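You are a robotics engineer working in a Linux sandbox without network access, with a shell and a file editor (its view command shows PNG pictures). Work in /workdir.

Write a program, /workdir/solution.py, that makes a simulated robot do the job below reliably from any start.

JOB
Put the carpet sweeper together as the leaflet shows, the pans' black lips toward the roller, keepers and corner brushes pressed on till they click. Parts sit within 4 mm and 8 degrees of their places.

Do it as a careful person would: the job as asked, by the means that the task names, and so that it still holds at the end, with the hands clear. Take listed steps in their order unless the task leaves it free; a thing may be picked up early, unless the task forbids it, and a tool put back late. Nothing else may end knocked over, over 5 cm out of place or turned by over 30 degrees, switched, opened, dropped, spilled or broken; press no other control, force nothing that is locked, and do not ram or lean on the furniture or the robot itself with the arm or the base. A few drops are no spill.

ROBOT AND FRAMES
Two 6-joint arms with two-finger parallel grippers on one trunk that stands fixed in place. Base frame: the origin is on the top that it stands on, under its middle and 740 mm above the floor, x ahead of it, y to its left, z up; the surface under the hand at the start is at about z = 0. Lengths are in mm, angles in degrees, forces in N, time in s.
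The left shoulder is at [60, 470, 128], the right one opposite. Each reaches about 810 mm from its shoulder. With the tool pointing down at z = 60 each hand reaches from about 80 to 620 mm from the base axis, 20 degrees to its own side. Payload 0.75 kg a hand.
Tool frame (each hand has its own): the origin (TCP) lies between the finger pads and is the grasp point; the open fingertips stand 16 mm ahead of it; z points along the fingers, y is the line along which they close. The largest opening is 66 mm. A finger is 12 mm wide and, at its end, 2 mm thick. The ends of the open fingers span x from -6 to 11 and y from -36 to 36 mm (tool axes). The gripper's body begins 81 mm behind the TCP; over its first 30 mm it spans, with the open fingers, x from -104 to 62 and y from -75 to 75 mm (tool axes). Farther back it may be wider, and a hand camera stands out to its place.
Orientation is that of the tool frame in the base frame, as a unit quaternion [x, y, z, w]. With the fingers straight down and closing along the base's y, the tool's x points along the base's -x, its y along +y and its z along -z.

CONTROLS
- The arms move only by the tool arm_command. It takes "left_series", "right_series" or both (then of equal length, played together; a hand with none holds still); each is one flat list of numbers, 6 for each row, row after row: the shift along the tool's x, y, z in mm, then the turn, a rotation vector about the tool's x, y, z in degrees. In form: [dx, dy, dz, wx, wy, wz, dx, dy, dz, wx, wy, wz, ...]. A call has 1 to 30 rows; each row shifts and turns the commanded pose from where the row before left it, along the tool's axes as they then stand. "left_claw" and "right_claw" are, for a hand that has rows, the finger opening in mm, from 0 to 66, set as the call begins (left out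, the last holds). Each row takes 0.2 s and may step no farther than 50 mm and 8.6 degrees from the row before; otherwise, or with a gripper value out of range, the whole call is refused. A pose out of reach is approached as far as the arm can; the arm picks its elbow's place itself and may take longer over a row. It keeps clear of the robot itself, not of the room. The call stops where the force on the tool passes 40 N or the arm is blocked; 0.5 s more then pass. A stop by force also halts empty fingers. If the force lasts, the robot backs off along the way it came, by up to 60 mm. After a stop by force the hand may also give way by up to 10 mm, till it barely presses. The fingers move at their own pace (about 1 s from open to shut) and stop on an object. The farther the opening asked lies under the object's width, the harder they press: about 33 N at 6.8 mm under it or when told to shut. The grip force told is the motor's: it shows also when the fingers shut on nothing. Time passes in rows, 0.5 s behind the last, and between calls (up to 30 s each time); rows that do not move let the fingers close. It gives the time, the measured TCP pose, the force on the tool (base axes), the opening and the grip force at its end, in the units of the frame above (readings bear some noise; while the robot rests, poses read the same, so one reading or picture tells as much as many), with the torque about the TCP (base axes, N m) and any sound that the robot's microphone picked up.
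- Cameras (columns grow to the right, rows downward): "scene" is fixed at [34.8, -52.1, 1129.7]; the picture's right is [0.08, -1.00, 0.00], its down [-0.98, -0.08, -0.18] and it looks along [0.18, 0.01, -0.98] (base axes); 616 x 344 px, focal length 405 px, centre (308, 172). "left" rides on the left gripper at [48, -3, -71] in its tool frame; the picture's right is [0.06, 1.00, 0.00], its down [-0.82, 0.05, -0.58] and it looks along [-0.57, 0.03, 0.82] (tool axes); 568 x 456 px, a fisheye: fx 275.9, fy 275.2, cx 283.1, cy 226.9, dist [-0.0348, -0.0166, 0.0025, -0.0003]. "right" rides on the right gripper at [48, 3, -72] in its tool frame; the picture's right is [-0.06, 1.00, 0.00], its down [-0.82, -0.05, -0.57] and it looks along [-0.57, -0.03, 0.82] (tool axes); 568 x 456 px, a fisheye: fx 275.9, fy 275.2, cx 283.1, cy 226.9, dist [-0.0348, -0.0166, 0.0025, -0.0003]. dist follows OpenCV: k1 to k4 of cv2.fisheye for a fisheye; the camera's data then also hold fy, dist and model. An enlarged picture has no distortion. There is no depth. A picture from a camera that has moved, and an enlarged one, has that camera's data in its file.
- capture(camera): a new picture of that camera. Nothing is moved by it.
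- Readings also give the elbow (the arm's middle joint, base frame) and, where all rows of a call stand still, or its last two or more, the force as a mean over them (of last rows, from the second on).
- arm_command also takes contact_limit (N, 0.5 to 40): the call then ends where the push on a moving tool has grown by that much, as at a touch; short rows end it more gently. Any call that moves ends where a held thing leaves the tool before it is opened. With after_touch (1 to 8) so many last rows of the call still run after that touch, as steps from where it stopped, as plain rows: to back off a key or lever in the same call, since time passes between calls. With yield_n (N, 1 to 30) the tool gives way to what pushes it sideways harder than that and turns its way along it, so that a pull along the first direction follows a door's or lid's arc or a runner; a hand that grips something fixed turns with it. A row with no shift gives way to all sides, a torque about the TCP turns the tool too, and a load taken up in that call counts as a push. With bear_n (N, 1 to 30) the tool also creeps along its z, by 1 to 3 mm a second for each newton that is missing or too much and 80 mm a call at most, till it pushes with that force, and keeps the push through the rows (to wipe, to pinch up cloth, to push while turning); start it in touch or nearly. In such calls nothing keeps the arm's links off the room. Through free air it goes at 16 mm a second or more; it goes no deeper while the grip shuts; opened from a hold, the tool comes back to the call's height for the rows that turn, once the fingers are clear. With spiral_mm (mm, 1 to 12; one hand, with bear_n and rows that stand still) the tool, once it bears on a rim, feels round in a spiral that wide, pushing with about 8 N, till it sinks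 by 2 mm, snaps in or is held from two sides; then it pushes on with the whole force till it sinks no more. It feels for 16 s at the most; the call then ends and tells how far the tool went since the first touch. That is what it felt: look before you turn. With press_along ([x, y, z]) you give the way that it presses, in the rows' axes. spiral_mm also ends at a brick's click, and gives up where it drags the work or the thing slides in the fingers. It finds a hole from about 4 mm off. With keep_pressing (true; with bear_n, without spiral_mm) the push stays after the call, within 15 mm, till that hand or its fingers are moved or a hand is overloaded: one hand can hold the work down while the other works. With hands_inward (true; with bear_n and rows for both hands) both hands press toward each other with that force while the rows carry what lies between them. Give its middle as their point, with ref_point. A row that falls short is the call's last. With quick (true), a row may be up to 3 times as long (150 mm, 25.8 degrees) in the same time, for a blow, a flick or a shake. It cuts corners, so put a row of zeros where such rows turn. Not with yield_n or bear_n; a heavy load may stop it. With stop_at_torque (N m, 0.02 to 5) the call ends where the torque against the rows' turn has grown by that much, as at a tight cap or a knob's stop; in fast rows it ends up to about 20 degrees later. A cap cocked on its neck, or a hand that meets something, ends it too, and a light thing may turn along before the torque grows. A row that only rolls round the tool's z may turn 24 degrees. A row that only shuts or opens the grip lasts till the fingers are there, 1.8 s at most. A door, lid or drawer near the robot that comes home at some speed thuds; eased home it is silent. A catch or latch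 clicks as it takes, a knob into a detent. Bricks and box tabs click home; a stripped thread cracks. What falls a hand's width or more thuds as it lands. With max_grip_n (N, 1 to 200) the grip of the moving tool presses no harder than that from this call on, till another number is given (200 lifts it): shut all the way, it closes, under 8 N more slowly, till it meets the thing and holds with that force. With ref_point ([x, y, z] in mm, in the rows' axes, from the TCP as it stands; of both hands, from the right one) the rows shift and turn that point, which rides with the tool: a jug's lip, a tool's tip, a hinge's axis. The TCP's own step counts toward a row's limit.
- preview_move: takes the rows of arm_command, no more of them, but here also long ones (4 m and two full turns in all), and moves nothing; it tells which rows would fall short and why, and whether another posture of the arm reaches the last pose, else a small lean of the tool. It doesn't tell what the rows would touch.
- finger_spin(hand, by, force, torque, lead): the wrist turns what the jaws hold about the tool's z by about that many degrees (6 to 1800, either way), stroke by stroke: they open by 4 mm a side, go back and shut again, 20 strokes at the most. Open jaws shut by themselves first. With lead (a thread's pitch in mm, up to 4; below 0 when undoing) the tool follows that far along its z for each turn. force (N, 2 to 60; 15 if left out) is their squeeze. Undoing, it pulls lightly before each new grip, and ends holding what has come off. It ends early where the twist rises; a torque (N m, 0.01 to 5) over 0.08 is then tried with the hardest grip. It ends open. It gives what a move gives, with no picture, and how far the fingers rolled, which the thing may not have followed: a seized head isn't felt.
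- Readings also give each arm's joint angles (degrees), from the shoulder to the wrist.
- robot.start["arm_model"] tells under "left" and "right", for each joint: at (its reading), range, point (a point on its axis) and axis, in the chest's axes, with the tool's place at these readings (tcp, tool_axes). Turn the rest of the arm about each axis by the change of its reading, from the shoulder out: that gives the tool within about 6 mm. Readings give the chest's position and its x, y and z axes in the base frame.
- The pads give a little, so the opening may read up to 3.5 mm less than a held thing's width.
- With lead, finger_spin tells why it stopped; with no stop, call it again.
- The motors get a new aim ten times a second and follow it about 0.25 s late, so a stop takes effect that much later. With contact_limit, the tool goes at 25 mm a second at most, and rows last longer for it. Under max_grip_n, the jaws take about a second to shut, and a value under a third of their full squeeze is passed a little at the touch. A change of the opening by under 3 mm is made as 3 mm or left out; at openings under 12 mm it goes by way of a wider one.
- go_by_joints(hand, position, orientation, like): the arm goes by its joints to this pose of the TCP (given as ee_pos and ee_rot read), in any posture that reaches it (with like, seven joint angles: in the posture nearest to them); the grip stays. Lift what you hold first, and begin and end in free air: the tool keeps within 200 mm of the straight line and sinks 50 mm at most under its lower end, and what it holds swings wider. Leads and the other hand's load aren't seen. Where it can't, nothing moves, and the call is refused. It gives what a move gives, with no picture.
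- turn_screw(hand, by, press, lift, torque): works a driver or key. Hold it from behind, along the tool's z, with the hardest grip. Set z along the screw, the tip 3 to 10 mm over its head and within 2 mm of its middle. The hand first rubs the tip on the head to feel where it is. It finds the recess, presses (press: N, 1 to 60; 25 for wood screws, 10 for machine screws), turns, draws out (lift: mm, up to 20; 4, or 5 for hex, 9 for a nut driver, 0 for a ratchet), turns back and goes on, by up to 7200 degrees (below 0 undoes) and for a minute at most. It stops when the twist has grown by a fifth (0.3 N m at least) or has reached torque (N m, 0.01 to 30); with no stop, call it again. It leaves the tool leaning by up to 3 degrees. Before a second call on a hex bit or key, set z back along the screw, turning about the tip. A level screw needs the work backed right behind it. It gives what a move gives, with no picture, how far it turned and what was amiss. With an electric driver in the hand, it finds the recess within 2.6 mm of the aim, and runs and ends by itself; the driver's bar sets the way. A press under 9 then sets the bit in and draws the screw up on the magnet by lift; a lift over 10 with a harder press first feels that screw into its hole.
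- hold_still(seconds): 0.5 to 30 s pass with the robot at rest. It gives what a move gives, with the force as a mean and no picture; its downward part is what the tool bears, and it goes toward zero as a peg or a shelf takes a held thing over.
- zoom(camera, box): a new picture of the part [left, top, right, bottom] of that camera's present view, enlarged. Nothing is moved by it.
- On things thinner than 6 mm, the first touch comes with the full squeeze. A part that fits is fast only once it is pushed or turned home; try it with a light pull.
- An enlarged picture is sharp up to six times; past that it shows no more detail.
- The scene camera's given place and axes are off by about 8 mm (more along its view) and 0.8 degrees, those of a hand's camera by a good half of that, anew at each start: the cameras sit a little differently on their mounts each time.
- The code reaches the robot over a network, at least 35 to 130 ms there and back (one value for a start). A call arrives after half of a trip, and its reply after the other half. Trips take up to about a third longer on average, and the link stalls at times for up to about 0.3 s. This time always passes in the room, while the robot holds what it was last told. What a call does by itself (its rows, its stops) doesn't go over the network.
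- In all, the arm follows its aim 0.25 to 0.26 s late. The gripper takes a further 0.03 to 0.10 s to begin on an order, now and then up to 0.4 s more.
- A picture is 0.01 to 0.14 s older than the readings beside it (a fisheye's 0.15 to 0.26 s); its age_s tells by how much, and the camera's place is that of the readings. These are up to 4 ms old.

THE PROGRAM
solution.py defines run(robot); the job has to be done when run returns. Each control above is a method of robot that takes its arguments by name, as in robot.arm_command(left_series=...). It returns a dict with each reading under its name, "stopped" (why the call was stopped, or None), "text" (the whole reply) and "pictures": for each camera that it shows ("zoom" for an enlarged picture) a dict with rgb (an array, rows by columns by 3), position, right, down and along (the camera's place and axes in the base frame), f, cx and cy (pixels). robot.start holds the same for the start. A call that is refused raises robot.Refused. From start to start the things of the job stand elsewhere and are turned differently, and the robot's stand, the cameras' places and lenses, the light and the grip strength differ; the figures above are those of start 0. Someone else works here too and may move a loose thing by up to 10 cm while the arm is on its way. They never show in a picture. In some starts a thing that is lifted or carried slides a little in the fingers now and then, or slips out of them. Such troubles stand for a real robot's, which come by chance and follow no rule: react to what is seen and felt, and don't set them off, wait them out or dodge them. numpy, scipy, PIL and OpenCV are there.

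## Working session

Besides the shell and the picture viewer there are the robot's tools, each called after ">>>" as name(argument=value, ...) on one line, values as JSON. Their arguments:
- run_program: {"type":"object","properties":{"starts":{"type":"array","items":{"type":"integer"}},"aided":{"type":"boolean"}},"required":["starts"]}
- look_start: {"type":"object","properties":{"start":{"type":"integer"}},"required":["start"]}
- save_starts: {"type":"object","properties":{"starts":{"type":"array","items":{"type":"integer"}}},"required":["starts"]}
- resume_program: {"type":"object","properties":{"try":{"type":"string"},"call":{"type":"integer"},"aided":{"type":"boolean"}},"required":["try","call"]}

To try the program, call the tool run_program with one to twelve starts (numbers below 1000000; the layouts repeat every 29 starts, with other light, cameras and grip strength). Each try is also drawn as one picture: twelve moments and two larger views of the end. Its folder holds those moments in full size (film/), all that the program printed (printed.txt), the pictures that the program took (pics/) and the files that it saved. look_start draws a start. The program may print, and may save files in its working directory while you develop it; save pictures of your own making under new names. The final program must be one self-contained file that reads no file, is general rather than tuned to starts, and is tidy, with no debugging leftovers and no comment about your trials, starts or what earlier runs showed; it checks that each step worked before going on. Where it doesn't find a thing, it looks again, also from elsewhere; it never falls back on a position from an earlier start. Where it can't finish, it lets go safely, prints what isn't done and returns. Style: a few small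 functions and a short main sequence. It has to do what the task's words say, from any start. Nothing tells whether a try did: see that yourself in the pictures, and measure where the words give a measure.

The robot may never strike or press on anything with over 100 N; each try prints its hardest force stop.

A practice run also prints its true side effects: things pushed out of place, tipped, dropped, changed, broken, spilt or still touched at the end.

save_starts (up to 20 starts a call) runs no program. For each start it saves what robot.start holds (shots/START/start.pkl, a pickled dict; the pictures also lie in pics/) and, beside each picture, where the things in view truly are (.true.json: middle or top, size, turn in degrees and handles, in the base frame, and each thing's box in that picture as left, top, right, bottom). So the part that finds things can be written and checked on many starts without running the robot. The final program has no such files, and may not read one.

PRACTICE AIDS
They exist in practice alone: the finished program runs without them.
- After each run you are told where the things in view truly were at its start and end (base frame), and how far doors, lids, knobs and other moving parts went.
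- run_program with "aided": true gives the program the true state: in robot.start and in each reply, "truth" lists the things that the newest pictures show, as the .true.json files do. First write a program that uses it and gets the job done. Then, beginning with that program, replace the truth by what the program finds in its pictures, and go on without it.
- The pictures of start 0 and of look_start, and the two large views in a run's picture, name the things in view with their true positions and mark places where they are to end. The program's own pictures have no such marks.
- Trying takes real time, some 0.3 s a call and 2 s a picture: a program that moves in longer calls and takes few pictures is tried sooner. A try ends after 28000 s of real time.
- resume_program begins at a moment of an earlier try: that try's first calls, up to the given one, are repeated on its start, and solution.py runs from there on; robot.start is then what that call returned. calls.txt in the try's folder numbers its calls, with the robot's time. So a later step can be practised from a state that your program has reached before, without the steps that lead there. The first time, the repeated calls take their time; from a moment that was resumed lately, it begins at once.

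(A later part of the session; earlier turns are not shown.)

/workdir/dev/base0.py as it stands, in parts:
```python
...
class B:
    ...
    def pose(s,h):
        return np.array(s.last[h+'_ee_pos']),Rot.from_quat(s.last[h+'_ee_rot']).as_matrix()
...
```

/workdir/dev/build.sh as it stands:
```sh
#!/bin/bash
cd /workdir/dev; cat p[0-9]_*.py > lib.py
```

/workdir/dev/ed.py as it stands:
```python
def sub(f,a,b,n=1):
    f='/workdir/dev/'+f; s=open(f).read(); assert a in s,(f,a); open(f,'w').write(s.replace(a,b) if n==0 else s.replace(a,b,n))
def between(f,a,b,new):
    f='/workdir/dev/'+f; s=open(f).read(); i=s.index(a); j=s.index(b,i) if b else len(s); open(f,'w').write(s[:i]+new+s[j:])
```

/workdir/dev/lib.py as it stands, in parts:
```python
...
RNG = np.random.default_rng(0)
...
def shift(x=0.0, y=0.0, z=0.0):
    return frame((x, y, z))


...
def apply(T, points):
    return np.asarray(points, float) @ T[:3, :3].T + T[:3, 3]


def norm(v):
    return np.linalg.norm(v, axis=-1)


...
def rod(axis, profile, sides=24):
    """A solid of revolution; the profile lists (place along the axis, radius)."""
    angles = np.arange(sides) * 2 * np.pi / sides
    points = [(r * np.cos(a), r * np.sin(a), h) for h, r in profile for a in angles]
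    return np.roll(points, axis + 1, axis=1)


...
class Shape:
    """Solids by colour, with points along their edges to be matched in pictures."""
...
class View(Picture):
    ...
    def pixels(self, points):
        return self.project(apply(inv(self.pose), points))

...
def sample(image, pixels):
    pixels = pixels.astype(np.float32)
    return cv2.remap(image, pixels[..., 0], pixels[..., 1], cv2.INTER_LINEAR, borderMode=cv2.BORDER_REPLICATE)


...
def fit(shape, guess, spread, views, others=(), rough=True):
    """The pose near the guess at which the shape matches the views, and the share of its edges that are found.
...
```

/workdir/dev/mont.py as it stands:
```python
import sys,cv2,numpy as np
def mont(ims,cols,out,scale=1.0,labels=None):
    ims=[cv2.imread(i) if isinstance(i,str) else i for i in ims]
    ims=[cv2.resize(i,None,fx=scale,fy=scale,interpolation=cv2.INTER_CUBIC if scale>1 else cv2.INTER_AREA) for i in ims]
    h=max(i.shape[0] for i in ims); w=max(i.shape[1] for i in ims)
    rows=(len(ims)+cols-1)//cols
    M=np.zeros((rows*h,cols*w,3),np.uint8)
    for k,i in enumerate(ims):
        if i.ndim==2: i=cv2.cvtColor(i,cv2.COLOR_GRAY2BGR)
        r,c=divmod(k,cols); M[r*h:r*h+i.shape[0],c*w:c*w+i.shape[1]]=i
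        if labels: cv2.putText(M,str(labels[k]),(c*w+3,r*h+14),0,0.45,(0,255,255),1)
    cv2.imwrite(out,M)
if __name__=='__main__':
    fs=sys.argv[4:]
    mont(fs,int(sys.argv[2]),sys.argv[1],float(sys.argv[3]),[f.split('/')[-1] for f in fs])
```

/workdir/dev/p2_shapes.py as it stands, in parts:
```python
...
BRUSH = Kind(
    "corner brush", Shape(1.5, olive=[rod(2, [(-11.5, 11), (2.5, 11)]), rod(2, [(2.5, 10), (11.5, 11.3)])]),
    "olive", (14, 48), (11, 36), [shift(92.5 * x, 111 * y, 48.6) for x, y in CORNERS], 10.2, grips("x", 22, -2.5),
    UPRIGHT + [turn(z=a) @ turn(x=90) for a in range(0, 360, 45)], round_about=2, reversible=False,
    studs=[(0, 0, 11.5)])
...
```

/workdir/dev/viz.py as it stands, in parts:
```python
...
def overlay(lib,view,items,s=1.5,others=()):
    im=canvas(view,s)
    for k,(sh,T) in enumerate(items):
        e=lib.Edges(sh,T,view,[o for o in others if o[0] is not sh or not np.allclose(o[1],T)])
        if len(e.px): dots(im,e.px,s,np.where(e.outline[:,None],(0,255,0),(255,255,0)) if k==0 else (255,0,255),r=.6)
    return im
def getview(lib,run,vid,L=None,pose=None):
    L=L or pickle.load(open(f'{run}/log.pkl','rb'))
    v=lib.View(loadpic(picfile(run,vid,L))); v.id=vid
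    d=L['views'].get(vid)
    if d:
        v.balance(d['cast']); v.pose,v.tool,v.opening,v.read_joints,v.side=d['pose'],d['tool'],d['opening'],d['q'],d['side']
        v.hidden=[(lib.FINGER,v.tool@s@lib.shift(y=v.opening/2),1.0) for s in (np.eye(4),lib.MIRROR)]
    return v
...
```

```bash
cd /workdir; python3 - <<'E'
import pickle
for s in (0,1):
    L=pickle.load(open(f'/workdir/runs/018_start{s}/log.pkl','rb'))
    for c in L['calls']:
        if c[3].get('heard') or c[3].get('stopped'): print(s,c[0],c[1],list(c[2]),repr(c[3].get('heard')),c[3].get('stopped'))
    n=max(L['truth']); 
    for t in L['truth'][n]: print(n,t)
E
tail -50 runs/018_start0/printed.txt | cut -c1-150
```

```text
0 275 arm_command [] None stopped in row 3 (right hand): the force on the tool passed its limit at 41 N (the readings are from after the stop); the commanded pose is now the measured one
275 {'name': 'carpet sweeper housing', 'centre': [347.0, -9.0, 24.0], 'size': [260.0, 228.0, 47.0], 'yaw': -91.0, 'tilt': 0, 'foot_top_z': [0.0, 47.0]}
275 {'name': 'brush roller', 'centre': [347.0, -10.0, 38.0], 'size': [190.0, 43.0, 43.0], 'yaw': 89.0, 'tilt': 11, 'foot_top_z': [13.0, 63.0]}
275 {'name': 'sweeper comb', 'centre': [317.0, -9.0, 35.0], 'size': [190.0, 5.0, 49.0], 'yaw': 88.0, 'tilt': 0, 'foot_top_z': [10.0, 59.0]}
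275 {'name': 'dust pan', 'centre': [275.0, -7.0, 31.0], 'size': [165.0, 62.0, 52.0], 'yaw': 88.0, 'tilt': 0, 'foot_top_z': [5.0, 57.0]}
275 {'name': 'sweeper wheel', 'centre': [309.0, -214.0, 31.0], 'size': [42.0, 50.0, 50.0], 'yaw': -90.0, 'tilt': 11, 'foot_top_z': [2.0, 60.0]}
275 {'name': 'sweeper wheel', 'centre': [309.0, -278.0, 31.0], 'size': [42.0, 50.0, 50.0], 'yaw': -90.0, 'tilt': 11, 'foot_top_z': [2.0, 60.0]}
275 {'name': 'sweeper comb', 'centre': [377.0, -11.0, 35.0], 'size': [190.0, 5.0, 49.0], 'yaw': 88.0, 'tilt': 0, 'foot_top_z': [10.0, 59.0]}
275 {'name': 'dust pan', 'centre': [421.0, -12.0, 31.0], 'size': [165.0, 62.0, 52.0], 'yaw': -91.0, 'tilt': 0, 'foot_top_z': [5.0, 57.0]}
275 {'name': 'sweeper wheel', 'centre': [309.0, -342.0, 31.0], 'size': [42.0, 50.0, 50.0], 'yaw': -90.0, 'tilt': 11, 'foot_top_z': [2.0, 60.0]}
275 {'name': 'sweeper wheel', 'centre': [309.0, -406.0, 31.0], 'size': [42.0, 50.0, 50.0], 'yaw': -90.0, 'tilt': 11, 'foot_top_z': [2.0, 60.0]}
275 {'name': 'axle keeper', 'centre': [107.0, 170.0, 12.0], 'size': [12.0, 176.0, 23.0], 'yaw': 7.0, 'tilt': 0, 'foot_top_z': [0.0, 23.0]}
275 {'name': 'corner brush', 'centre': [439.0, -113.0, 53.0], 'size': [23.0, 23.0, 23.0], 'yaw': 40.0, 'tilt': 53, 'foot_top_z': [34.0, 72.0]}
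275 {'name': 'corner brush', 'centre': [219.0, -426.0, 16.0], 'size': [23.0, 23.0, 23.0], 'yaw': -1.0, 'tilt': 0, 'foot_top_z': [4.0, 27.0]}
275 {'name': 'axle keeper', 'centre': [231.0, 344.0, 15.0], 'size': [12.0, 176.0, 23.0], 'yaw': 82.0, 'tilt': 1, 'foot_top_z': [2.0, 27.0]}
275 {'name': 'corner brush', 'centre': [443.0, 90.0, 53.0], 'size': [23.0, 23.0, 23.0], 'yaw': 65.0, 'tilt': 39, 'foot_top_z': [35.0, 71.0]}
275 {'name': 'corner brush', 'centre': [86.0, -348.0, 12.0], 'size': [23.0, 23.0, 23.0], 'yaw': 110.0, 'tilt': 0, 'foot_top_z': [0.0, 23.0]}
1 207 arm_command ['bear_n', 'press_along'] 'snap' None
1 212 arm_command ['right_claw'] 'pop' None
1 240 arm_command [] 'snap' None
242 {'name': 'carpet sweeper housing', 'centre': [313.0, 16.0, 55.0], 'size': [260.0, 228.0, 47.0], 'yaw': -87.0, 'tilt': 14, 'foot_top_z': [-1.0, 111.0]}
242 {'name': 'brush roller', 'centre': [309.0, 18.0, 69.0], 'size': [190.0, 43.0, 43.0], 'yaw': 93.0, 'tilt': 7, 'foot_top_z': [40.0, 98.0]}
242 {'name': 'sweeper comb', 'centre': [281.0, 16.0, 59.0], 'size': [190.0, 5.0, 49.0], 'yaw': -87.0, 'tilt': 14, 'foot_top_z': [30.0, 88.0]}
242 {'name': 'dust pan', 'centre': [382.0, 19.0, 79.0], 'size': [165.0, 62.0, 52.0], 'yaw': -87.0, 'tilt': 14, 'foot_top_z': [43.0, 116.0]}
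242 {'name': 'sweeper wheel', 'centre': [309.0, -214.0, 31.0], 'size': [42.0, 50.0, 50.0], 'yaw': -90.0, 'tilt': 11, 'foot_top_z': [2.0, 60.0]}
242 {'name': 'sweeper wheel', 'centre': [309.0, -278.0, 31.0], 'size': [42.0, 50.0, 50.0], 'yaw': -90.0, 'tilt': 11, 'foot_top_z': [2.0, 60.0]}
242 {'name': 'sweeper comb', 'centre': [340.0, 18.0, 73.0], 'size': [190.0, 5.0, 49.0], 'yaw': 93.0, 'tilt': 14, 'foot_top_z': [44.0, 102.0]}
242 {'name': 'dust pan', 'centre': [237.0, 14.0, 54.0], 'size': [165.0, 62.0, 52.0], 'yaw': 91.0, 'tilt': 14, 'foot_top_z': [17.0, 92.0]}
242 {'name': 'sweeper wheel', 'centre': [309.0, -342.0, 31.0], 'size': [42.0, 50.0, 50.0], 'yaw': -90.0, 'tilt': 11, 'foot_top_z': [2.0, 60.0]}
242 {'name': 'sweeper wheel', 'centre': [309.0, -406.0, 31.0], 'size': [42.0, 50.0, 50.0], 'yaw': -90.0, 'tilt': 11, 'foot_top_z': [2.0, 60.0]}
242 {'name': 'axle keeper', 'centre': [549.0, 315.0, 14.0], 'size': [12.0, 176.0, 23.0], 'yaw': -152.0, 'tilt': 1, 'foot_top_z': [0.0, 27.0]}
242 {'name': 'corner brush', 'centre': [400.0, -55.0, 102.0], 'size': [23.0, 23.0, 23.0], 'yaw': -140.0, 'tilt': 14, 'foot_top_z': [87.0, 117.0]}
242 {'name': 'corner brush', 'centre': [172.0, -286.0, 12.0], 'size': [23.0, 23.0, 23.0], 'yaw': 175.0, 'tilt': 0, 'foot_top_z': [0.0, 23.0]}
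242 {'name': 'axle keeper', 'centre': [109.0, -34.0, 12.0], 'size': [12.0, 176.0, 23.0], 'yaw': 8.0, 'tilt': 0, 'foot_top_z': [0.0, 23.0]}
242 {'name': 'corner brush', 'centre': [392.0, 129.0, 107.0], 'size': [23.0, 23.0, 23.0], 'yaw': -17.0, 'tilt': 14, 'foot_top_z': [93.0, 122.0]}
242 {'name': 'corner brush', 'centre': [225.0, -214.0, 16.0], 'size': [23.0, 23.0, 23.0], 'yaw': -71.0, 'tilt': 0, 'foot_top_z': [4.0, 27.0]}
  down [-0.4  0.3 -2.2  0.8  0.2 -0.2] [0.6, 0.4, 1.4] None
  held 0.84 [-0.2  0.  -0.   0.5  0.3 -0. ] 19.7
  seat [-0.6 -0.1 -2.4  1.3  0.5 -0.2]
  left 0.82 [ 0.  -0.7 -6.1  0.6  2.   0. ]
corner brush 1 238
 plan left 6 cost 0.3 0.3 0.0 to [443. 109.  49.  -0.  -0.  -0.]
  part 0.83 [-2.1  2.2 -1.4  0.  -0.1 -0. ]
  part 0.68 [-0.8  0.1 -2.2  0.   0.2 -0. ]
  grip 19.9 33.5 [-0.1  0.1 -0.7  0.1 -0.2 -0.1]
  held 0.78 [ 0.7 -0.3 -1.3  0.3  0.7  0. ] 19.9
  housing 0.93 [-1.7 -0.9  0.4  0.1  0.1 -0.2]
  held 0.7 [-0.1  0.1 -0.5  0.1  0.4  0. ] 19.9
  housing 0.91 [-0.4  0.4  0.5  0.1  0.1 -0. ]
  hover [-0.2 -0.2 13.1  0.3  1.  -0.1]
  down [ 0.4  0.3 -0.2  0.5  0.9 -0.3] [0.7, -0.8, 0.6] None
  press False [ 6.3 -0.5 -6.7  0.3 -1.4 -0.1] time: 420.8
left_ee_pos: [440.9, 98.0, 59.3]
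left_ee_rot: [0.787, -0.606, 0.103, 0.056]
left_force: [-7.2, 7.2, 26.8]
left_mean force: [-3.95, 4.11, 18.84]
left_torque: [0.14, 0.1, 0.08]
left_opening: 19.7
left_grasp_force: 33.2
left_joint angles: [42.3, 31.2, 0.0, 78.2, 6.3, 58.3, 144.3]
left_elbow
  held 0.51 [ 0.6  0.1 -0.3 -0.1 -0.1  0. ] 19.7
  housing 0.89 [ 0.4  0.  -0.6 -0.1  0.  -0. ]
  seat [ 5.5 -2.4 -5.9  0.1 -1.7 -0.1]
  housing 0.93 [-0.1 -0.  -0.1  0.1 -0.1 -0.1]
  left 0.59 [ 1.2 -0.4  0.1 -0.1  0.2  0. ]
corner brush 2 264
 plan right 6 cost 0.3 0.3 0.0 to [ 255. -113.   49.   -0.   -0.   -0.]
  part 0.9 [-0.3  0.3 -4.4  0.1 -0.  -0. ]
  part 0.6 [ 2.   0.4 -1.2  0.2  0.1 -0. ]
Traceback (most recent call last):
  File "solution.py", line 14, in run
    arm=bench.use(leg.side); held=pick(bench,arm,leg); place(bench,arm,leg,held)
                                  ~~~~^^^^^^^^^^^^^^^
  File "/workdir/dev/lib.py", line 1065, in pick
    arm.settle(part.pose @ leg.grip, FINGERTIPS)
    ~~~~~~~~~~^^^^^^^^^^^^^^^^^^^^^^^^^^^^^^^^^^
  File "/workdir/dev/lib.py", line 709, in settle
    self.follow([q], rest=True)
    ~~~~~~~~~~~^^^^^^^^^^^^^^^^
  File "/workdir/dev/lib.py", line 669, in follow
    self.send(poses + poses[-1:] * (1 + rest) + [self.aim(path[-1], 0 * ways[-1])] * rest, **options)
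    ~~~~~~~~~^^^^^^^^^^^^^^^^^^^^^^^^^^^^^^^^^^^^^^^^^^^^^^^^^^^^^^^^^^^^^^^^^^^^^^^^^^^^^^^^^^^^^^^^
  File "/workdir/dev/lib.py", line 662, in send
    raise Setback(self.reading["stopped"])
lib.Setback: stopped in row 3 (right hand): the force on the tool passed its limit at 41 N (the readings are from after the stop); the commanded pose 
```

```bash
cd /workdir/dev; export OMP_NUM_THREADS=1 OPENBLAS_NUM_THREADS=1; python3 fits.py 018_1 189:245 -s 1 -c 3 -h 300
```

```text
(no output)
```

View /workdir/out/a.png

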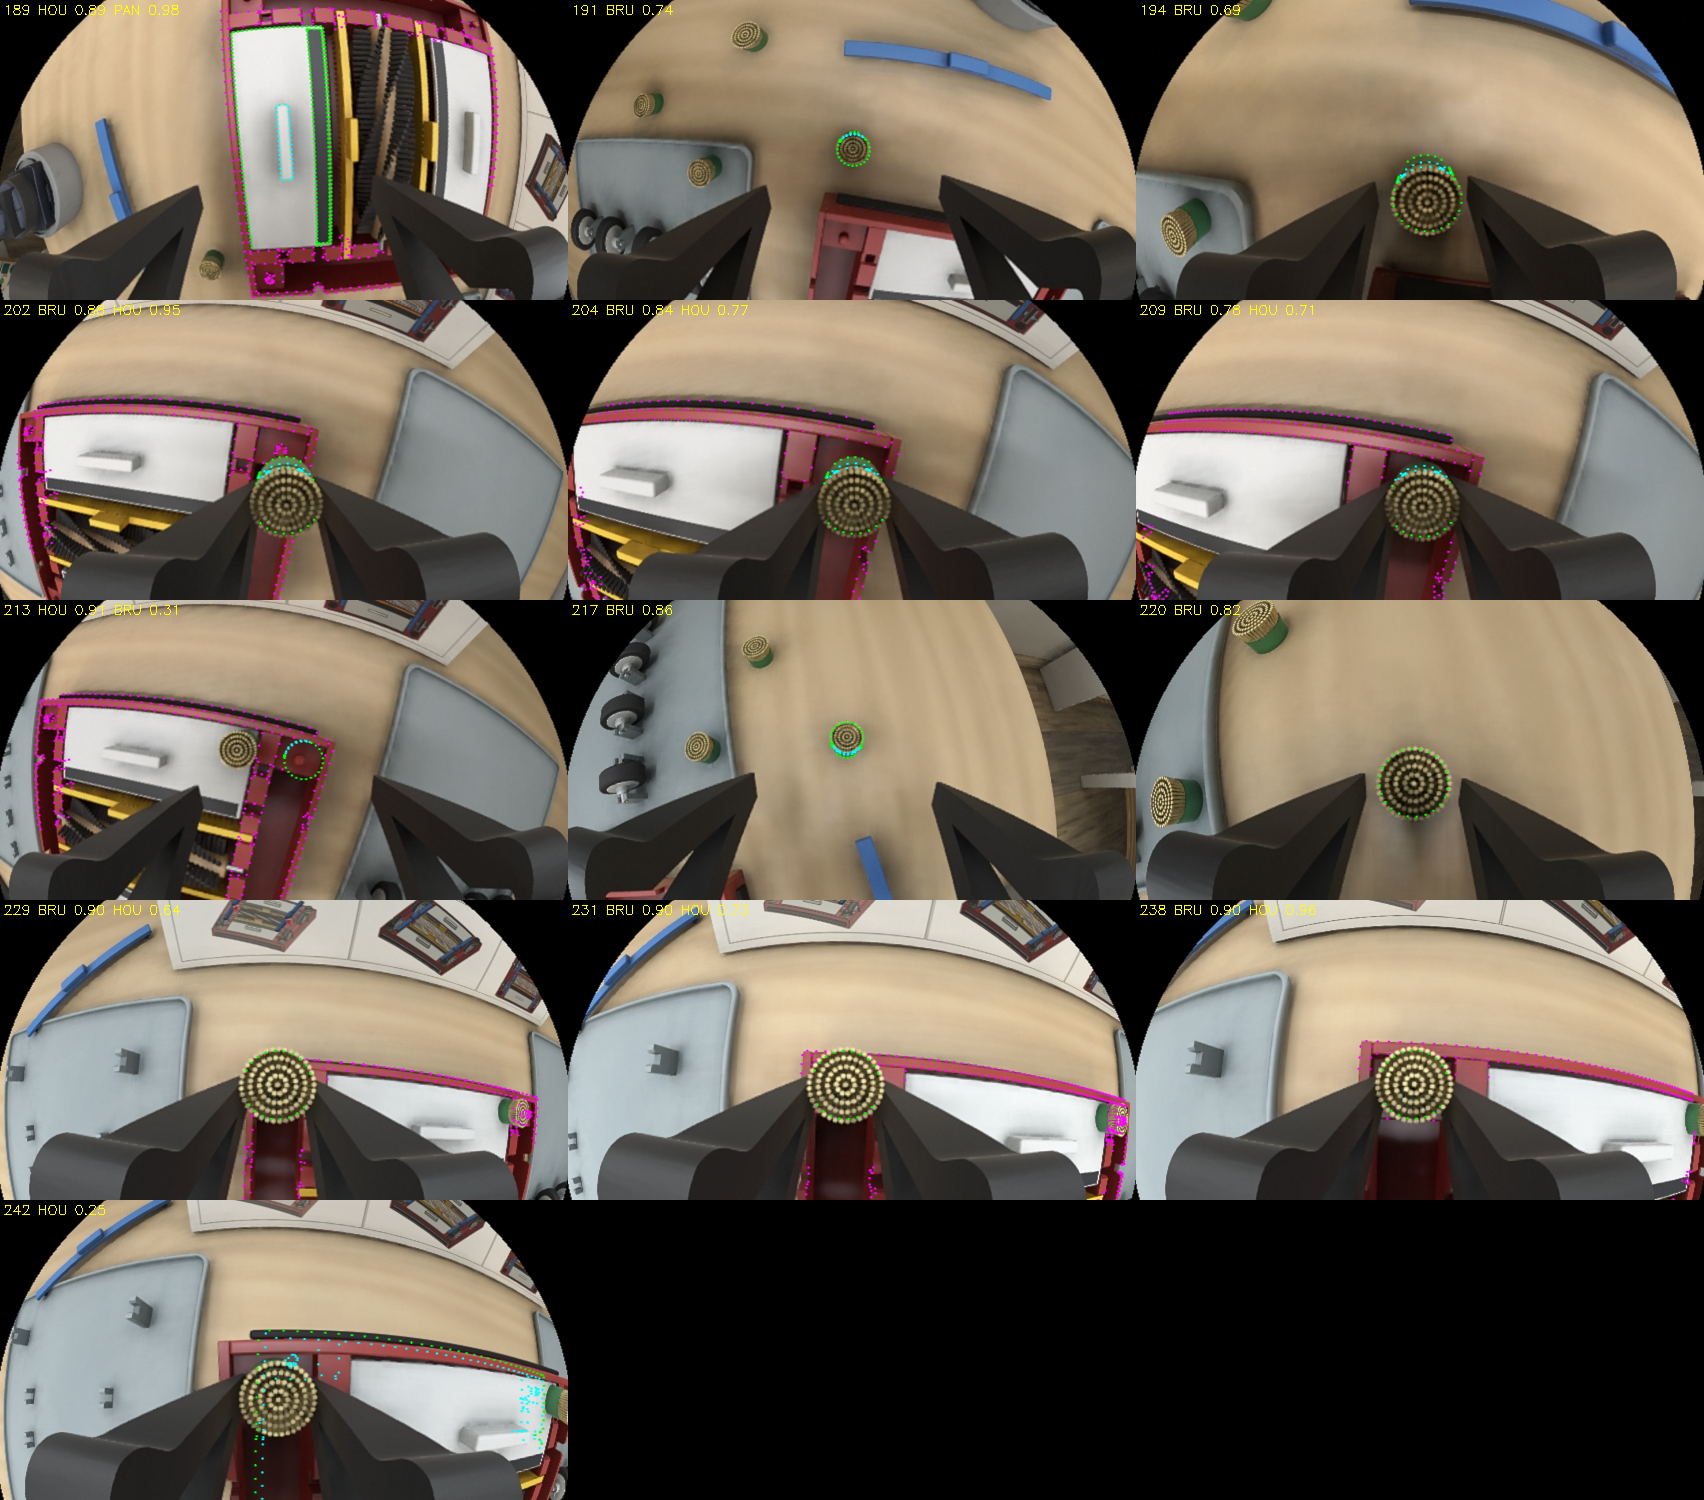

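```bash
cd /workdir; python3 - <<'E'
import pickle
L=pickle.load(open(f'/workdir/runs/018_start1/log.pkl','rb'))
for c in L['calls']:
    if 203<=c[0]<=213 or 232<=c[0]<=242:
        h='right' if c[0]<214 else 'left'; r=c[3]
        if 'time' in r: print(c[0],c[1],{k:v for k,v in c[2].items() if k not in('position','orientation','press_along')},r['time'],r[h+'_ee_pos'],r[h+'_force'],r[h+'_opening'],r[h+'_grasp_force'],r.get('heard'))
E
sed -n 200,215p runs/018_start1/calls.txt | cut -c1-300
```

```text
203 arm_command {} 328.9 [424.5, -105.7, 72.0] [-0.8, -2.0, 0.2] 19.6 33.0 None
205 arm_command {} 330.5 [426.2, -104.4, 72.4] [2.2, 2.8, -0.1] 19.6 32.9 None
206 arm_command {} 332.1 [426.9, -104.1, 57.8] [1.8, 1.2, 2.3] 19.6 33.4 None
207 arm_command {'bear_n': 25} 334.8 [428.4, -103.8, 54.0] [-7.2, -6.6, 27.6] 19.5 32.9 snap
208 go_by_joints {'hand': 'right'} 335.6 [428.4, -103.7, 54.1] [-1.5, -0.5, 8.6] 19.3 33.1 None
210 arm_command {'right_claw': 28.0} 341.5 [428.2, -102.7, 54.1] [-1.0, 0.3, 7.6] 21.6 0.1 None
211 arm_command {} 342.9 [418.2, -105.6, 74.3] [0.7, 1.9, -7.3] 21.6 0.1 None
212 arm_command {'right_claw': 66.0} 344.1 [412.9, -103.9, 133.4] [-1.1, -1.1, -2.2] 65.5 0.0 pop
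232 arm_command {} 388.4 [418.9, 119.6, 77.2] [2.3, -2.0, -0.2] 19.6 32.9 None
233 arm_command {} 389.8 [416.7, 120.6, 75.8] [-0.5, 1.1, 0.2] 19.6 32.8 None
234 arm_command {} 391.3 [417.7, 120.1, 76.4] [1.2, -1.3, -0.3] 19.6 33.5 None
235 arm_command {} 392.9 [417.1, 120.5, 61.8] [-0.2, 0.2, 2.7] 19.6 32.5 None
236 arm_command {'bear_n': 25} 395.5 [420.8, 118.6, 52.0] [-10.5, 8.4, 26.7] 19.7 32.8 None
237 go_by_joints {'hand': 'left'} 396.4 [420.8, 118.6, 52.1] [-2.1, 1.3, 8.6] 19.6 33.3 None
239 arm_command {'left_claw': 28.0} 402.2 [420.8, 118.4, 52.3] [-0.1, 0.3, 8.0] 20.9 0.0 None
240 arm_command {} 403.6 [406.0, 127.0, 67.4] [5.6, -2.8, -6.1] 21.6 0.1 snap
241 arm_command {'left_claw': 66.0} 404.9 [382.0, 130.2, 109.8] [0.1, -2.3, -8.2] 22.5 0.1 None
200 324.7 s arm_command
201 326.4 s arm_command
202 326.5 s capture
203 328.9 s arm_command
204 329.0 s capture
205 330.5 s arm_command
206 332.1 s arm_command
207 334.8 s arm_command
208 335.6 s go_by_joints
209 335.7 s capture
210 341.5 s arm_command
211 342.9 s arm_command
212 344.1 s arm_command
213 344.2 s capture
214 351.5 s arm_command
215 355.1 s arm_command
```

```bash
cd /workdir/dev; export OMP_NUM_THREADS=1 OPENBLAS_NUM_THREADS=1; python3 fits.py 018_0 226:264 -s 1 -c 3 -h 300; cd ..; python3 - <<'E'
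import pickle
L=pickle.load(open(f'/workdir/runs/018_start0/log.pkl','rb'))
for c in L['calls']:
    if 229<=c[0]<=238 or 255<=c[0]<=264:
        r=c[3]
        if 'time' in r:
            h='right' if r['right_ee_pos'][2]<r['left_ee_pos'][2] else 'left'
            print(c[0],c[1],{k:v for k,v in c[2].items() if k not in('position','orientation','press_along')},r['time'],r[h+'_ee_pos'],r[h+'_force'],r[h+'_opening'],r[h+'_grasp_force'],r.get('heard'))
E
```

```text
229 arm_command {} 368.9 [180.0, -17.0, 27.1] [0.1, 0.4, -0.2] 19.7 33.1 None
231 arm_command {} 370.4 [180.1, -14.8, 27.1] [-0.3, 1.9, 0.0] 19.7 32.4 None
232 arm_command {} 371.9 [179.4, -16.3, 26.1] [-0.5, 0.3, -0.3] 19.7 33.0 None
233 arm_command {} 373.1 [179.3, -16.7, 20.9] [0.6, 0.4, 1.4] 19.7 32.9 None
235 arm_command {'right_claw': 28.0} 374.3 [179.1, -17.3, 19.5] [0.4, -0.1, 1.8] 27.7 0.0 None
236 arm_command {} 375.7 [179.4, -17.1, 48.5] [0.4, 0.0, -1.5] 27.7 0.0 None
237 arm_command {'right_claw': 66.0} 376.9 [169.4, -11.5, 102.7] [-0.8, -0.4, -2.1] 65.7 0.0 None
255 arm_command {} 415.1 [438.2, 102.6, 80.5] [0.5, 1.0, -1.1] 19.9 33.1 None
256 arm_command {} 416.5 [437.0, 102.5, 79.2] [-1.1, 1.7, 0.1] 19.9 32.9 None
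257 arm_command {} 418.1 [437.8, 102.3, 65.9] [0.7, -0.8, 0.6] 19.9 32.6 None
258 arm_command {'bear_n': 25} 420.8 [440.9, 98.0, 59.3] [-7.2, 7.2, 26.8] 19.7 33.2 None
259 go_by_joints {'hand': 'left'} 421.6 [440.7, 98.0, 59.6] [-2.6, 2.0, 7.3] 19.7 33.1 None
261 arm_command {'left_claw': 28.0} 423.3 [437.3, 97.2, 59.9] [-2.2, 2.4, 2.2] 27.3 0.1 None
262 arm_command {} 424.9 [434.6, 103.5, 90.1] [0.8, 0.7, -0.4] 27.9 0.0 None
263 arm_command {'left_claw': 66.0} 426.2 [432.5, 106.5, 146.1] [-0.1, -0.5, -2.9] 65.8 0.0 None
```

View /workdir/out/a.png

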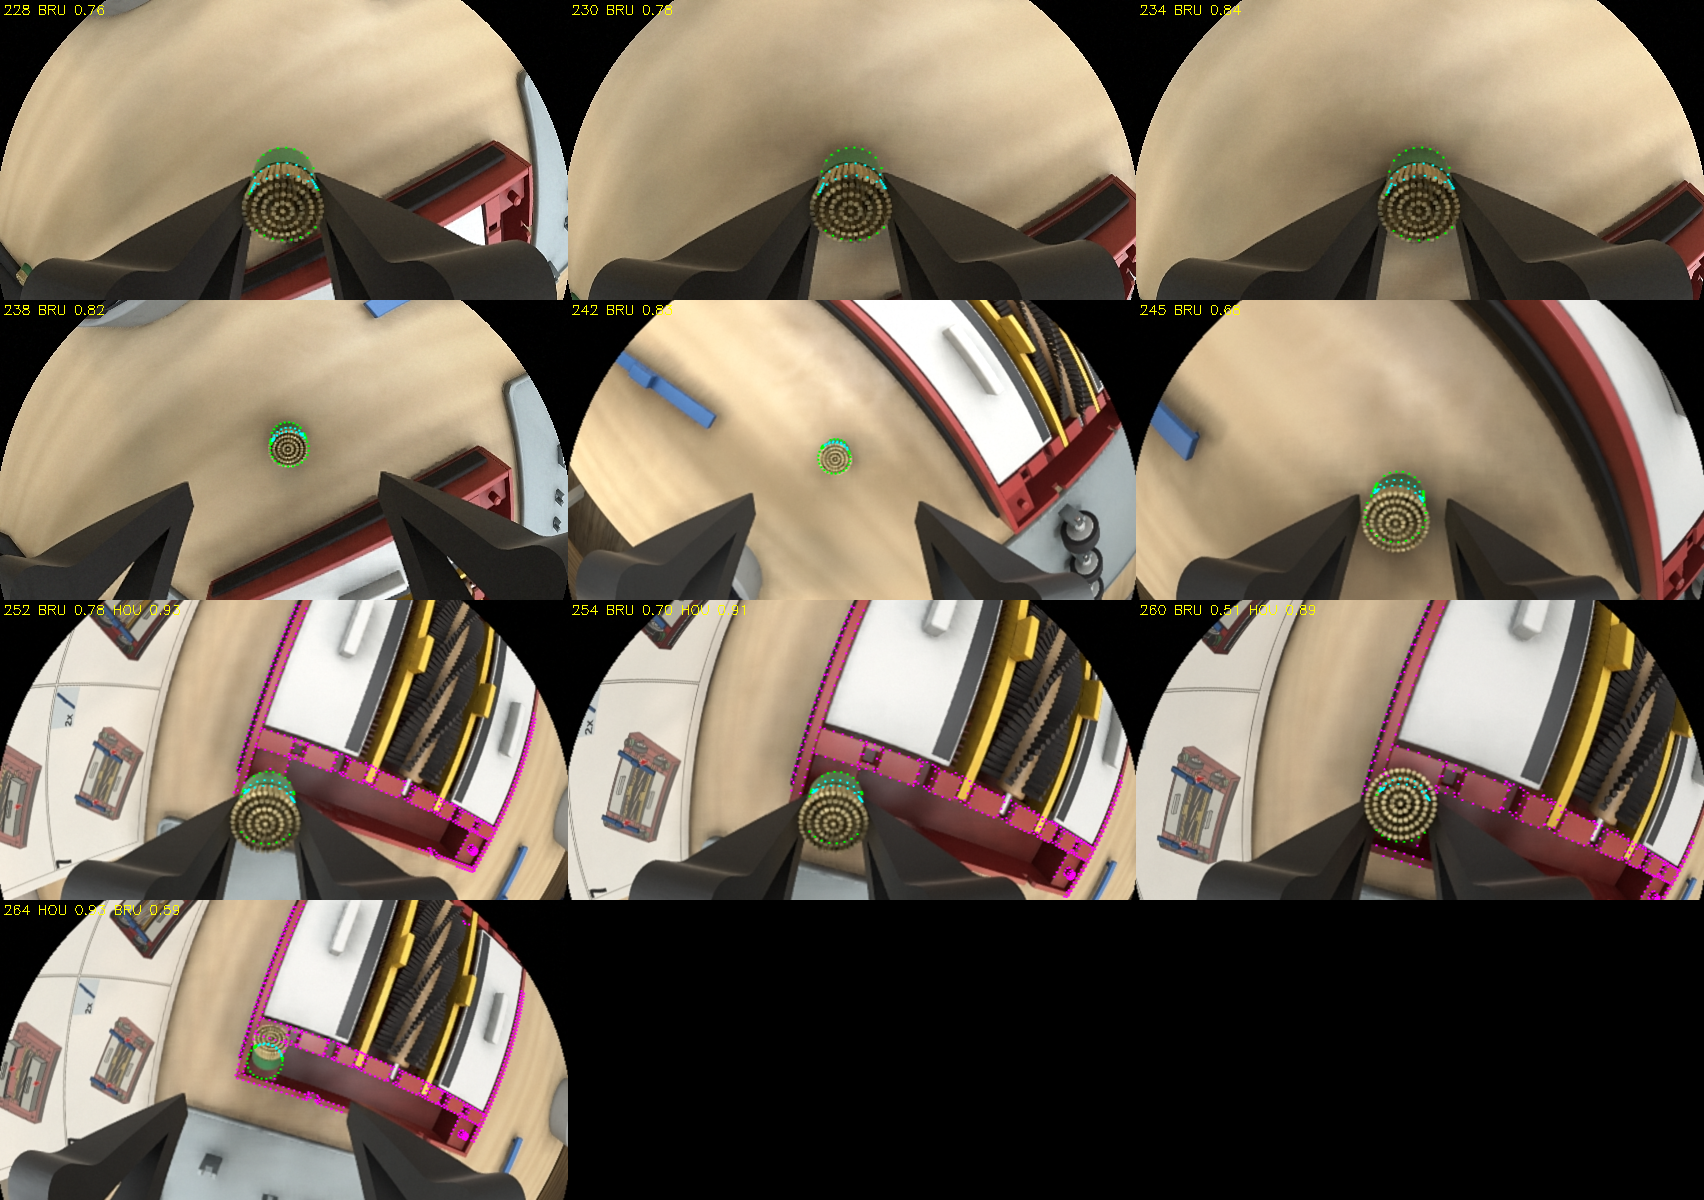

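```bash
cd /workdir/dev; export OMP_NUM_THREADS=1 OPENBLAS_NUM_THREADS=1; cat > t20.py <<'E'
import lib,glob
from lib import *
from viz import *
ims=[]
for run,ns in (('018_start1',[229,220,202,194]),('018_start0',[230,245,254,264])):
    run='/workdir/runs/'+run; L=pickle.load(open(run+'/log.pkl','rb'))
    for n in ns:
        f=[f for f in L['fits'] if f['n']==n and f['shape']=='BRUSH'][-1]; v=getview(lib,run,f['views'][-1][0],L)
        c=v.pixels(apply(f['pose'],[[0,0,6]]))[0].astype(int)
        ims.append(cv2.resize(v.rgb[c[1]-55:c[1]+55,c[0]-55:c[0]+55,::-1],None,fx=4,fy=4,interpolation=cv2.INTER_CUBIC))
        if n==229:
            g=v.smooth.mean(2); best=[]
            a=np.linspace(0,2*np.pi,90); r=np.arange(0,50,.5)
            for dx in np.arange(-4,4,.25):
                for dy in np.arange(-4,4,.25):
                    px=c+[dx,dy]+r[:,None,None]*np.stack([np.cos(a),np.sin(a)],-1); p=sample(g,px).mean(1); best.append((np.diff(p[:74]).std(),dx,dy,p))
            b=max(best,key=lambda x:x[0]); print(b[1:3]); print([(float(x),int(y)) for x,y in zip(r,b[3])][:90]); print(norm(apply(f['pose'],[0,0,11.5])-v.pose[:3,3]),v.f)
mont(ims,4,'/workdir/out/a.png',1)
E
python3 t20.py
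```

```text
(np.float64(1.0), np.float64(-0.75))
[(0.0, 169), (0.5, 166), (1.0, 159), (1.5, 145), (2.0, 127), (2.5, 106), (3.0, 84), (3.5, 67), (4.0, 54), (4.5, 50), (5.0, 52), (5.5, 63), (6.0, 79), (6.5, 101), (7.0, 123), (7.5, 144), (8.0, 159), (8.5, 168), (9.0, 171), (9.5, 166), (10.0, 155), (10.5, 138), (11.0, 117), (11.5, 95), (12.0, 76), (12.5, 61), (13.0, 51), (13.5, 46), (14.0, 47), (14.5, 53), (15.0, 63), (15.5, 79), (16.0, 98), (16.5, 118), (17.0, 135), (17.5, 146), (18.0, 152), (18.5, 151), (19.0, 144), (19.5, 132), (20.0, 116), (20.5, 98), (21.0, 81), (21.5, 67), (22.0, 58), (22.5, 53), (23.0, 52), (23.5, 55), (24.0, 63), (24.5, 76), (25.0, 92), (25.5, 110), (26.0, 126), (26.5, 137), (27.0, 144), (27.5, 144), (28.0, 139), (28.5, 129), (29.0, 115), (29.5, 100), (30.0, 85), (30.5, 73), (31.0, 65), (31.5, 61), (32.0, 61), (32.5, 64), (33.0, 72), (33.5, 85), (34.0, 100), (34.5, 116), (35.0, 131), (35.5, 143), (36.0, 150), (36.5, 153), (37.0, 151), (37.5, 145), (38.0, 136), (38.5, 125), (39.0, 115), (39.5, 106), (40.0, 99), (40.5, 96), (41.0, 94), (41.5, 94), (42.0, 94), (42.5, 95), (43.0, 96), (43.5, 96), (44.0, 97), (44.5, 98)]
88.78712933475558 [275.9 275.2]
```

View /workdir/out/a.png

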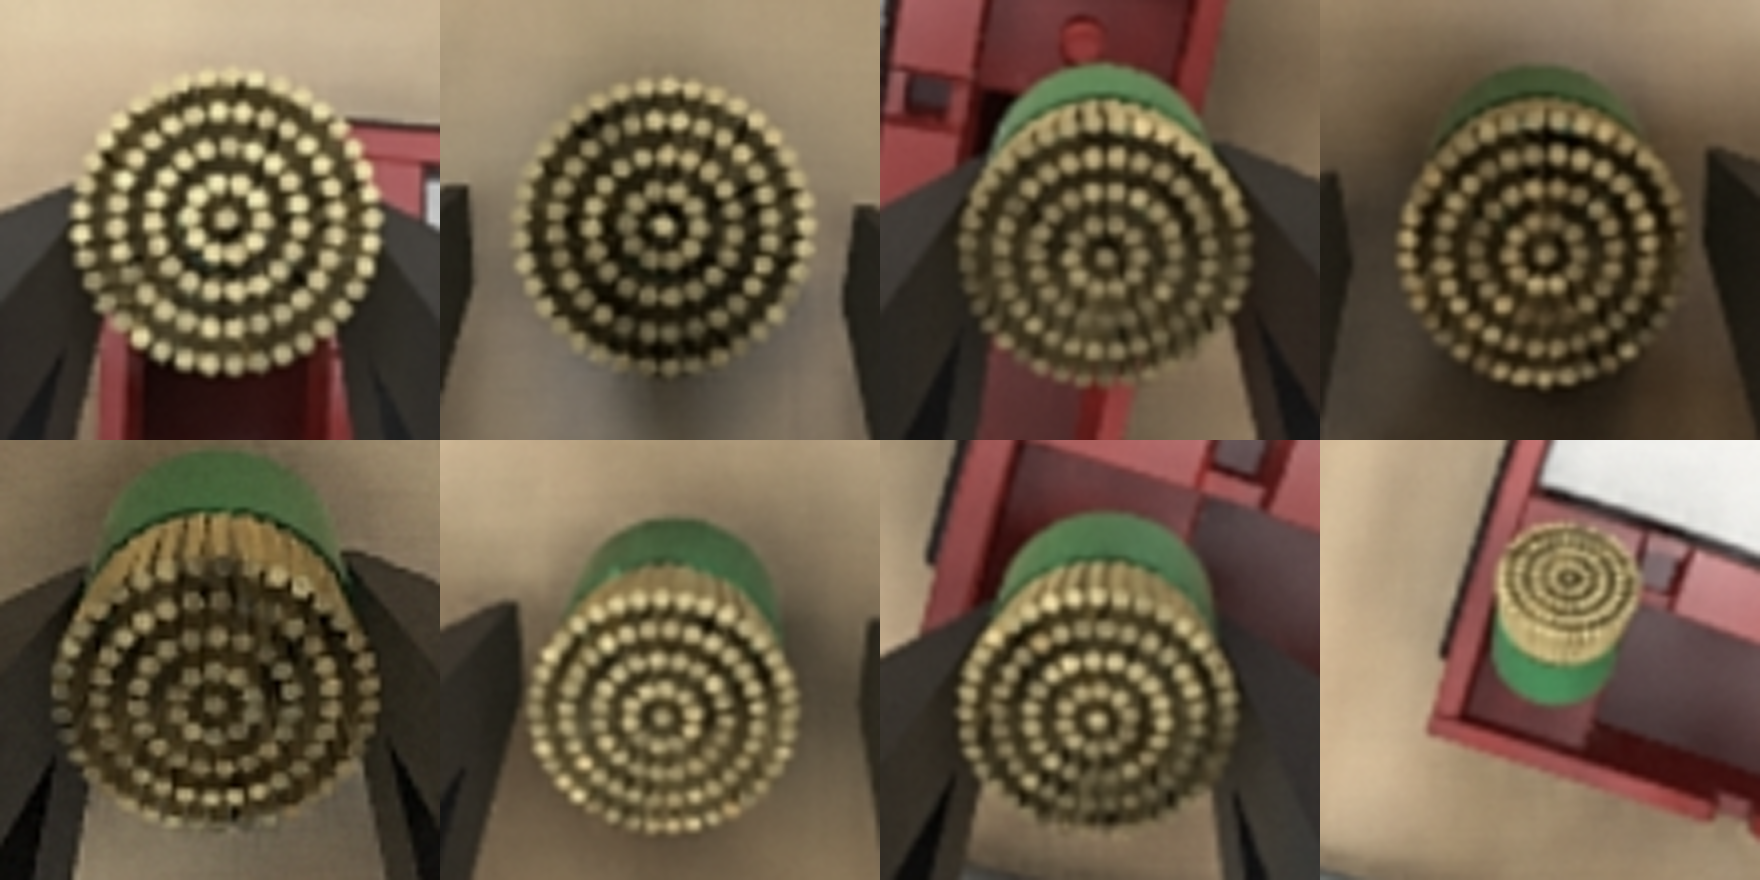

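```bash
cd /workdir/dev; export OMP_NUM_THREADS=1 OPENBLAS_NUM_THREADS=1; python3 - <<'E'
from ed import *
sub('p2_shapes.py','''Shape(1.5, olive=[rod(2, [(-11.5, 11), (2.5, 11)]), rod(2, [(2.5, 10), (11.5, 11.3)])]),''','''Shape(1.5, olive=[rod(2, [(-11.5, 11), (2.5, 11)]), rod(2, [(2.5, 10), (11.2, 11.5)])]
                          + [rod(2, [(10.5, r), (12.4 - r / 9, r)]) for r in (3.45, 6.15, 8.85)]),''')
E
./build.sh; cat > t21.py <<'E'
import lib,glob
from lib import *
from viz import *
ims=[]
for run in ('018_start1','018_start0'):
    run='/workdir/runs/'+run; L=pickle.load(open(run+'/log.pkl','rb'))
    for f in L['fits']:
        if f['shape']=='BRUSH' and f['n']>100 and f['pose'][2,3]<25:
            v=getview(lib,run,f['views'][-1][0],L); out=[]
            for k in range(5):
                g=shift(*f['pose'][:2,3]+RNG.normal(0,2,2),13+RNG.normal(0,2)); T,q=fit(BRUSH.shape,g,[4,4,4,.7,.7,.02],[v]); out.append([*T[:3,3],q])
            out=np.array(out); print(f['n'],round(norm(v.pose[:3,3]-T[:3,3])),f['pose'][:3,3],out.mean(0),out.std(0),out[:,2])
            c=v.pixels(apply(T,[[0,0,6]]))[0].astype(int); im=overlay(lib,v,[(BRUSH.shape,T)],3); ims.append(im[3*(c[1]-50):3*(c[1]+50),3*(c[0]-50):3*(c[0]+50)])
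mont(ims,6,'/workdir/out/a.png',1)
E
python3 t21.py
```

```text
191 217 [ 193.93 -102.16    7.42] [ 194.43 -102.12    0.93    0.79] [0.75 0.16 7.41 0.18] [ 7.44 -4.97 -3.49 12.08 -6.41]
194 108 [ 193.57 -102.31    6.03] [ 197.   -101.33   -0.69    0.92] [0.01 0.   0.02 0.  ] [-0.7  -0.69 -0.66 -0.73 -0.69]
217 210 [ 115.81 -192.29    5.43] [ 115.62 -193.36   -0.22    0.94] [0.05 0.12 0.59 0.01] [ 0.28  0.27 -0.38  0.03 -1.29]
220 104 [ 116.12 -192.38    3.19] [ 116.18 -192.14   -0.18    1.  ] [0.01 0.   0.03 0.  ] [-0.15 -0.16 -0.18 -0.24 -0.16]
197 210 [ 128.63 -226.04   11.15] [ 129.52 -225.75   -8.01    1.  ] [0.05 0.02 0.56 0.  ] [-8.56 -7.39 -7.94 -8.73 -7.42]
200 102 [ 128.56 -225.84    9.38] [ 130.84 -224.2     0.91    0.88] [0.02 0.06 0.03 0.01] [0.89 0.96 0.87 0.93 0.89]
219 201 [ 467.77 -187.01   15.9 ] [ 466.89 -188.9     2.31    0.9 ] [0.48 1.51 3.81 0.01] [ 4.65 -5.23  3.76  3.46  4.88]
222 93 [ 468.19 -187.18   12.05] [ 467.96 -186.99   11.48    0.77] [0.01 0.01 0.03 0.01] [11.51 11.48 11.44 11.46 11.49]
230 90 [169.74  -1.19  15.49] [169.67  -1.67  15.15   0.73] [0.01 0.02 0.03 0.02] [15.15 15.1  15.15 15.13 15.21]
234 90 [168.98  -1.23   9.09] [168.79  -1.47   9.07   0.74] [0.01 0.01 0.02 0.01] [9.04 9.09 9.06 9.11 9.07]
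238 178 [169.7   -0.82   5.41] [170.01  -1.83   1.23   0.84] [0.08 0.03 0.27 0.  ] [1.48 1.45 1.03 1.39 0.81]
242 207 [166.99  -2.3    4.1 ] [167.41  -3.31   2.22   0.87] [0.26 0.45 0.6  0.05] [3.06 1.42 2.59 1.69 2.34]
245 108 [166.63  -3.1    1.91] [166.72  -3.41   6.05   0.82] [0.03 0.03 0.09 0.01] [6.05 6.   6.02 5.98 6.22]
267 202 [ 229.1  -421.56   12.33] [ 231.91 -420.54   -3.18    0.98] [0.98 0.27 4.1  0.04] [-5.47 -5.13 -5.26 -5.03  5.01]
270 93 [ 231.07 -421.15   11.16] [ 230.05 -420.99   12.58    0.78] [0.02 0.   0.06 0.01] [12.55 12.66 12.56 12.48 12.63]
```

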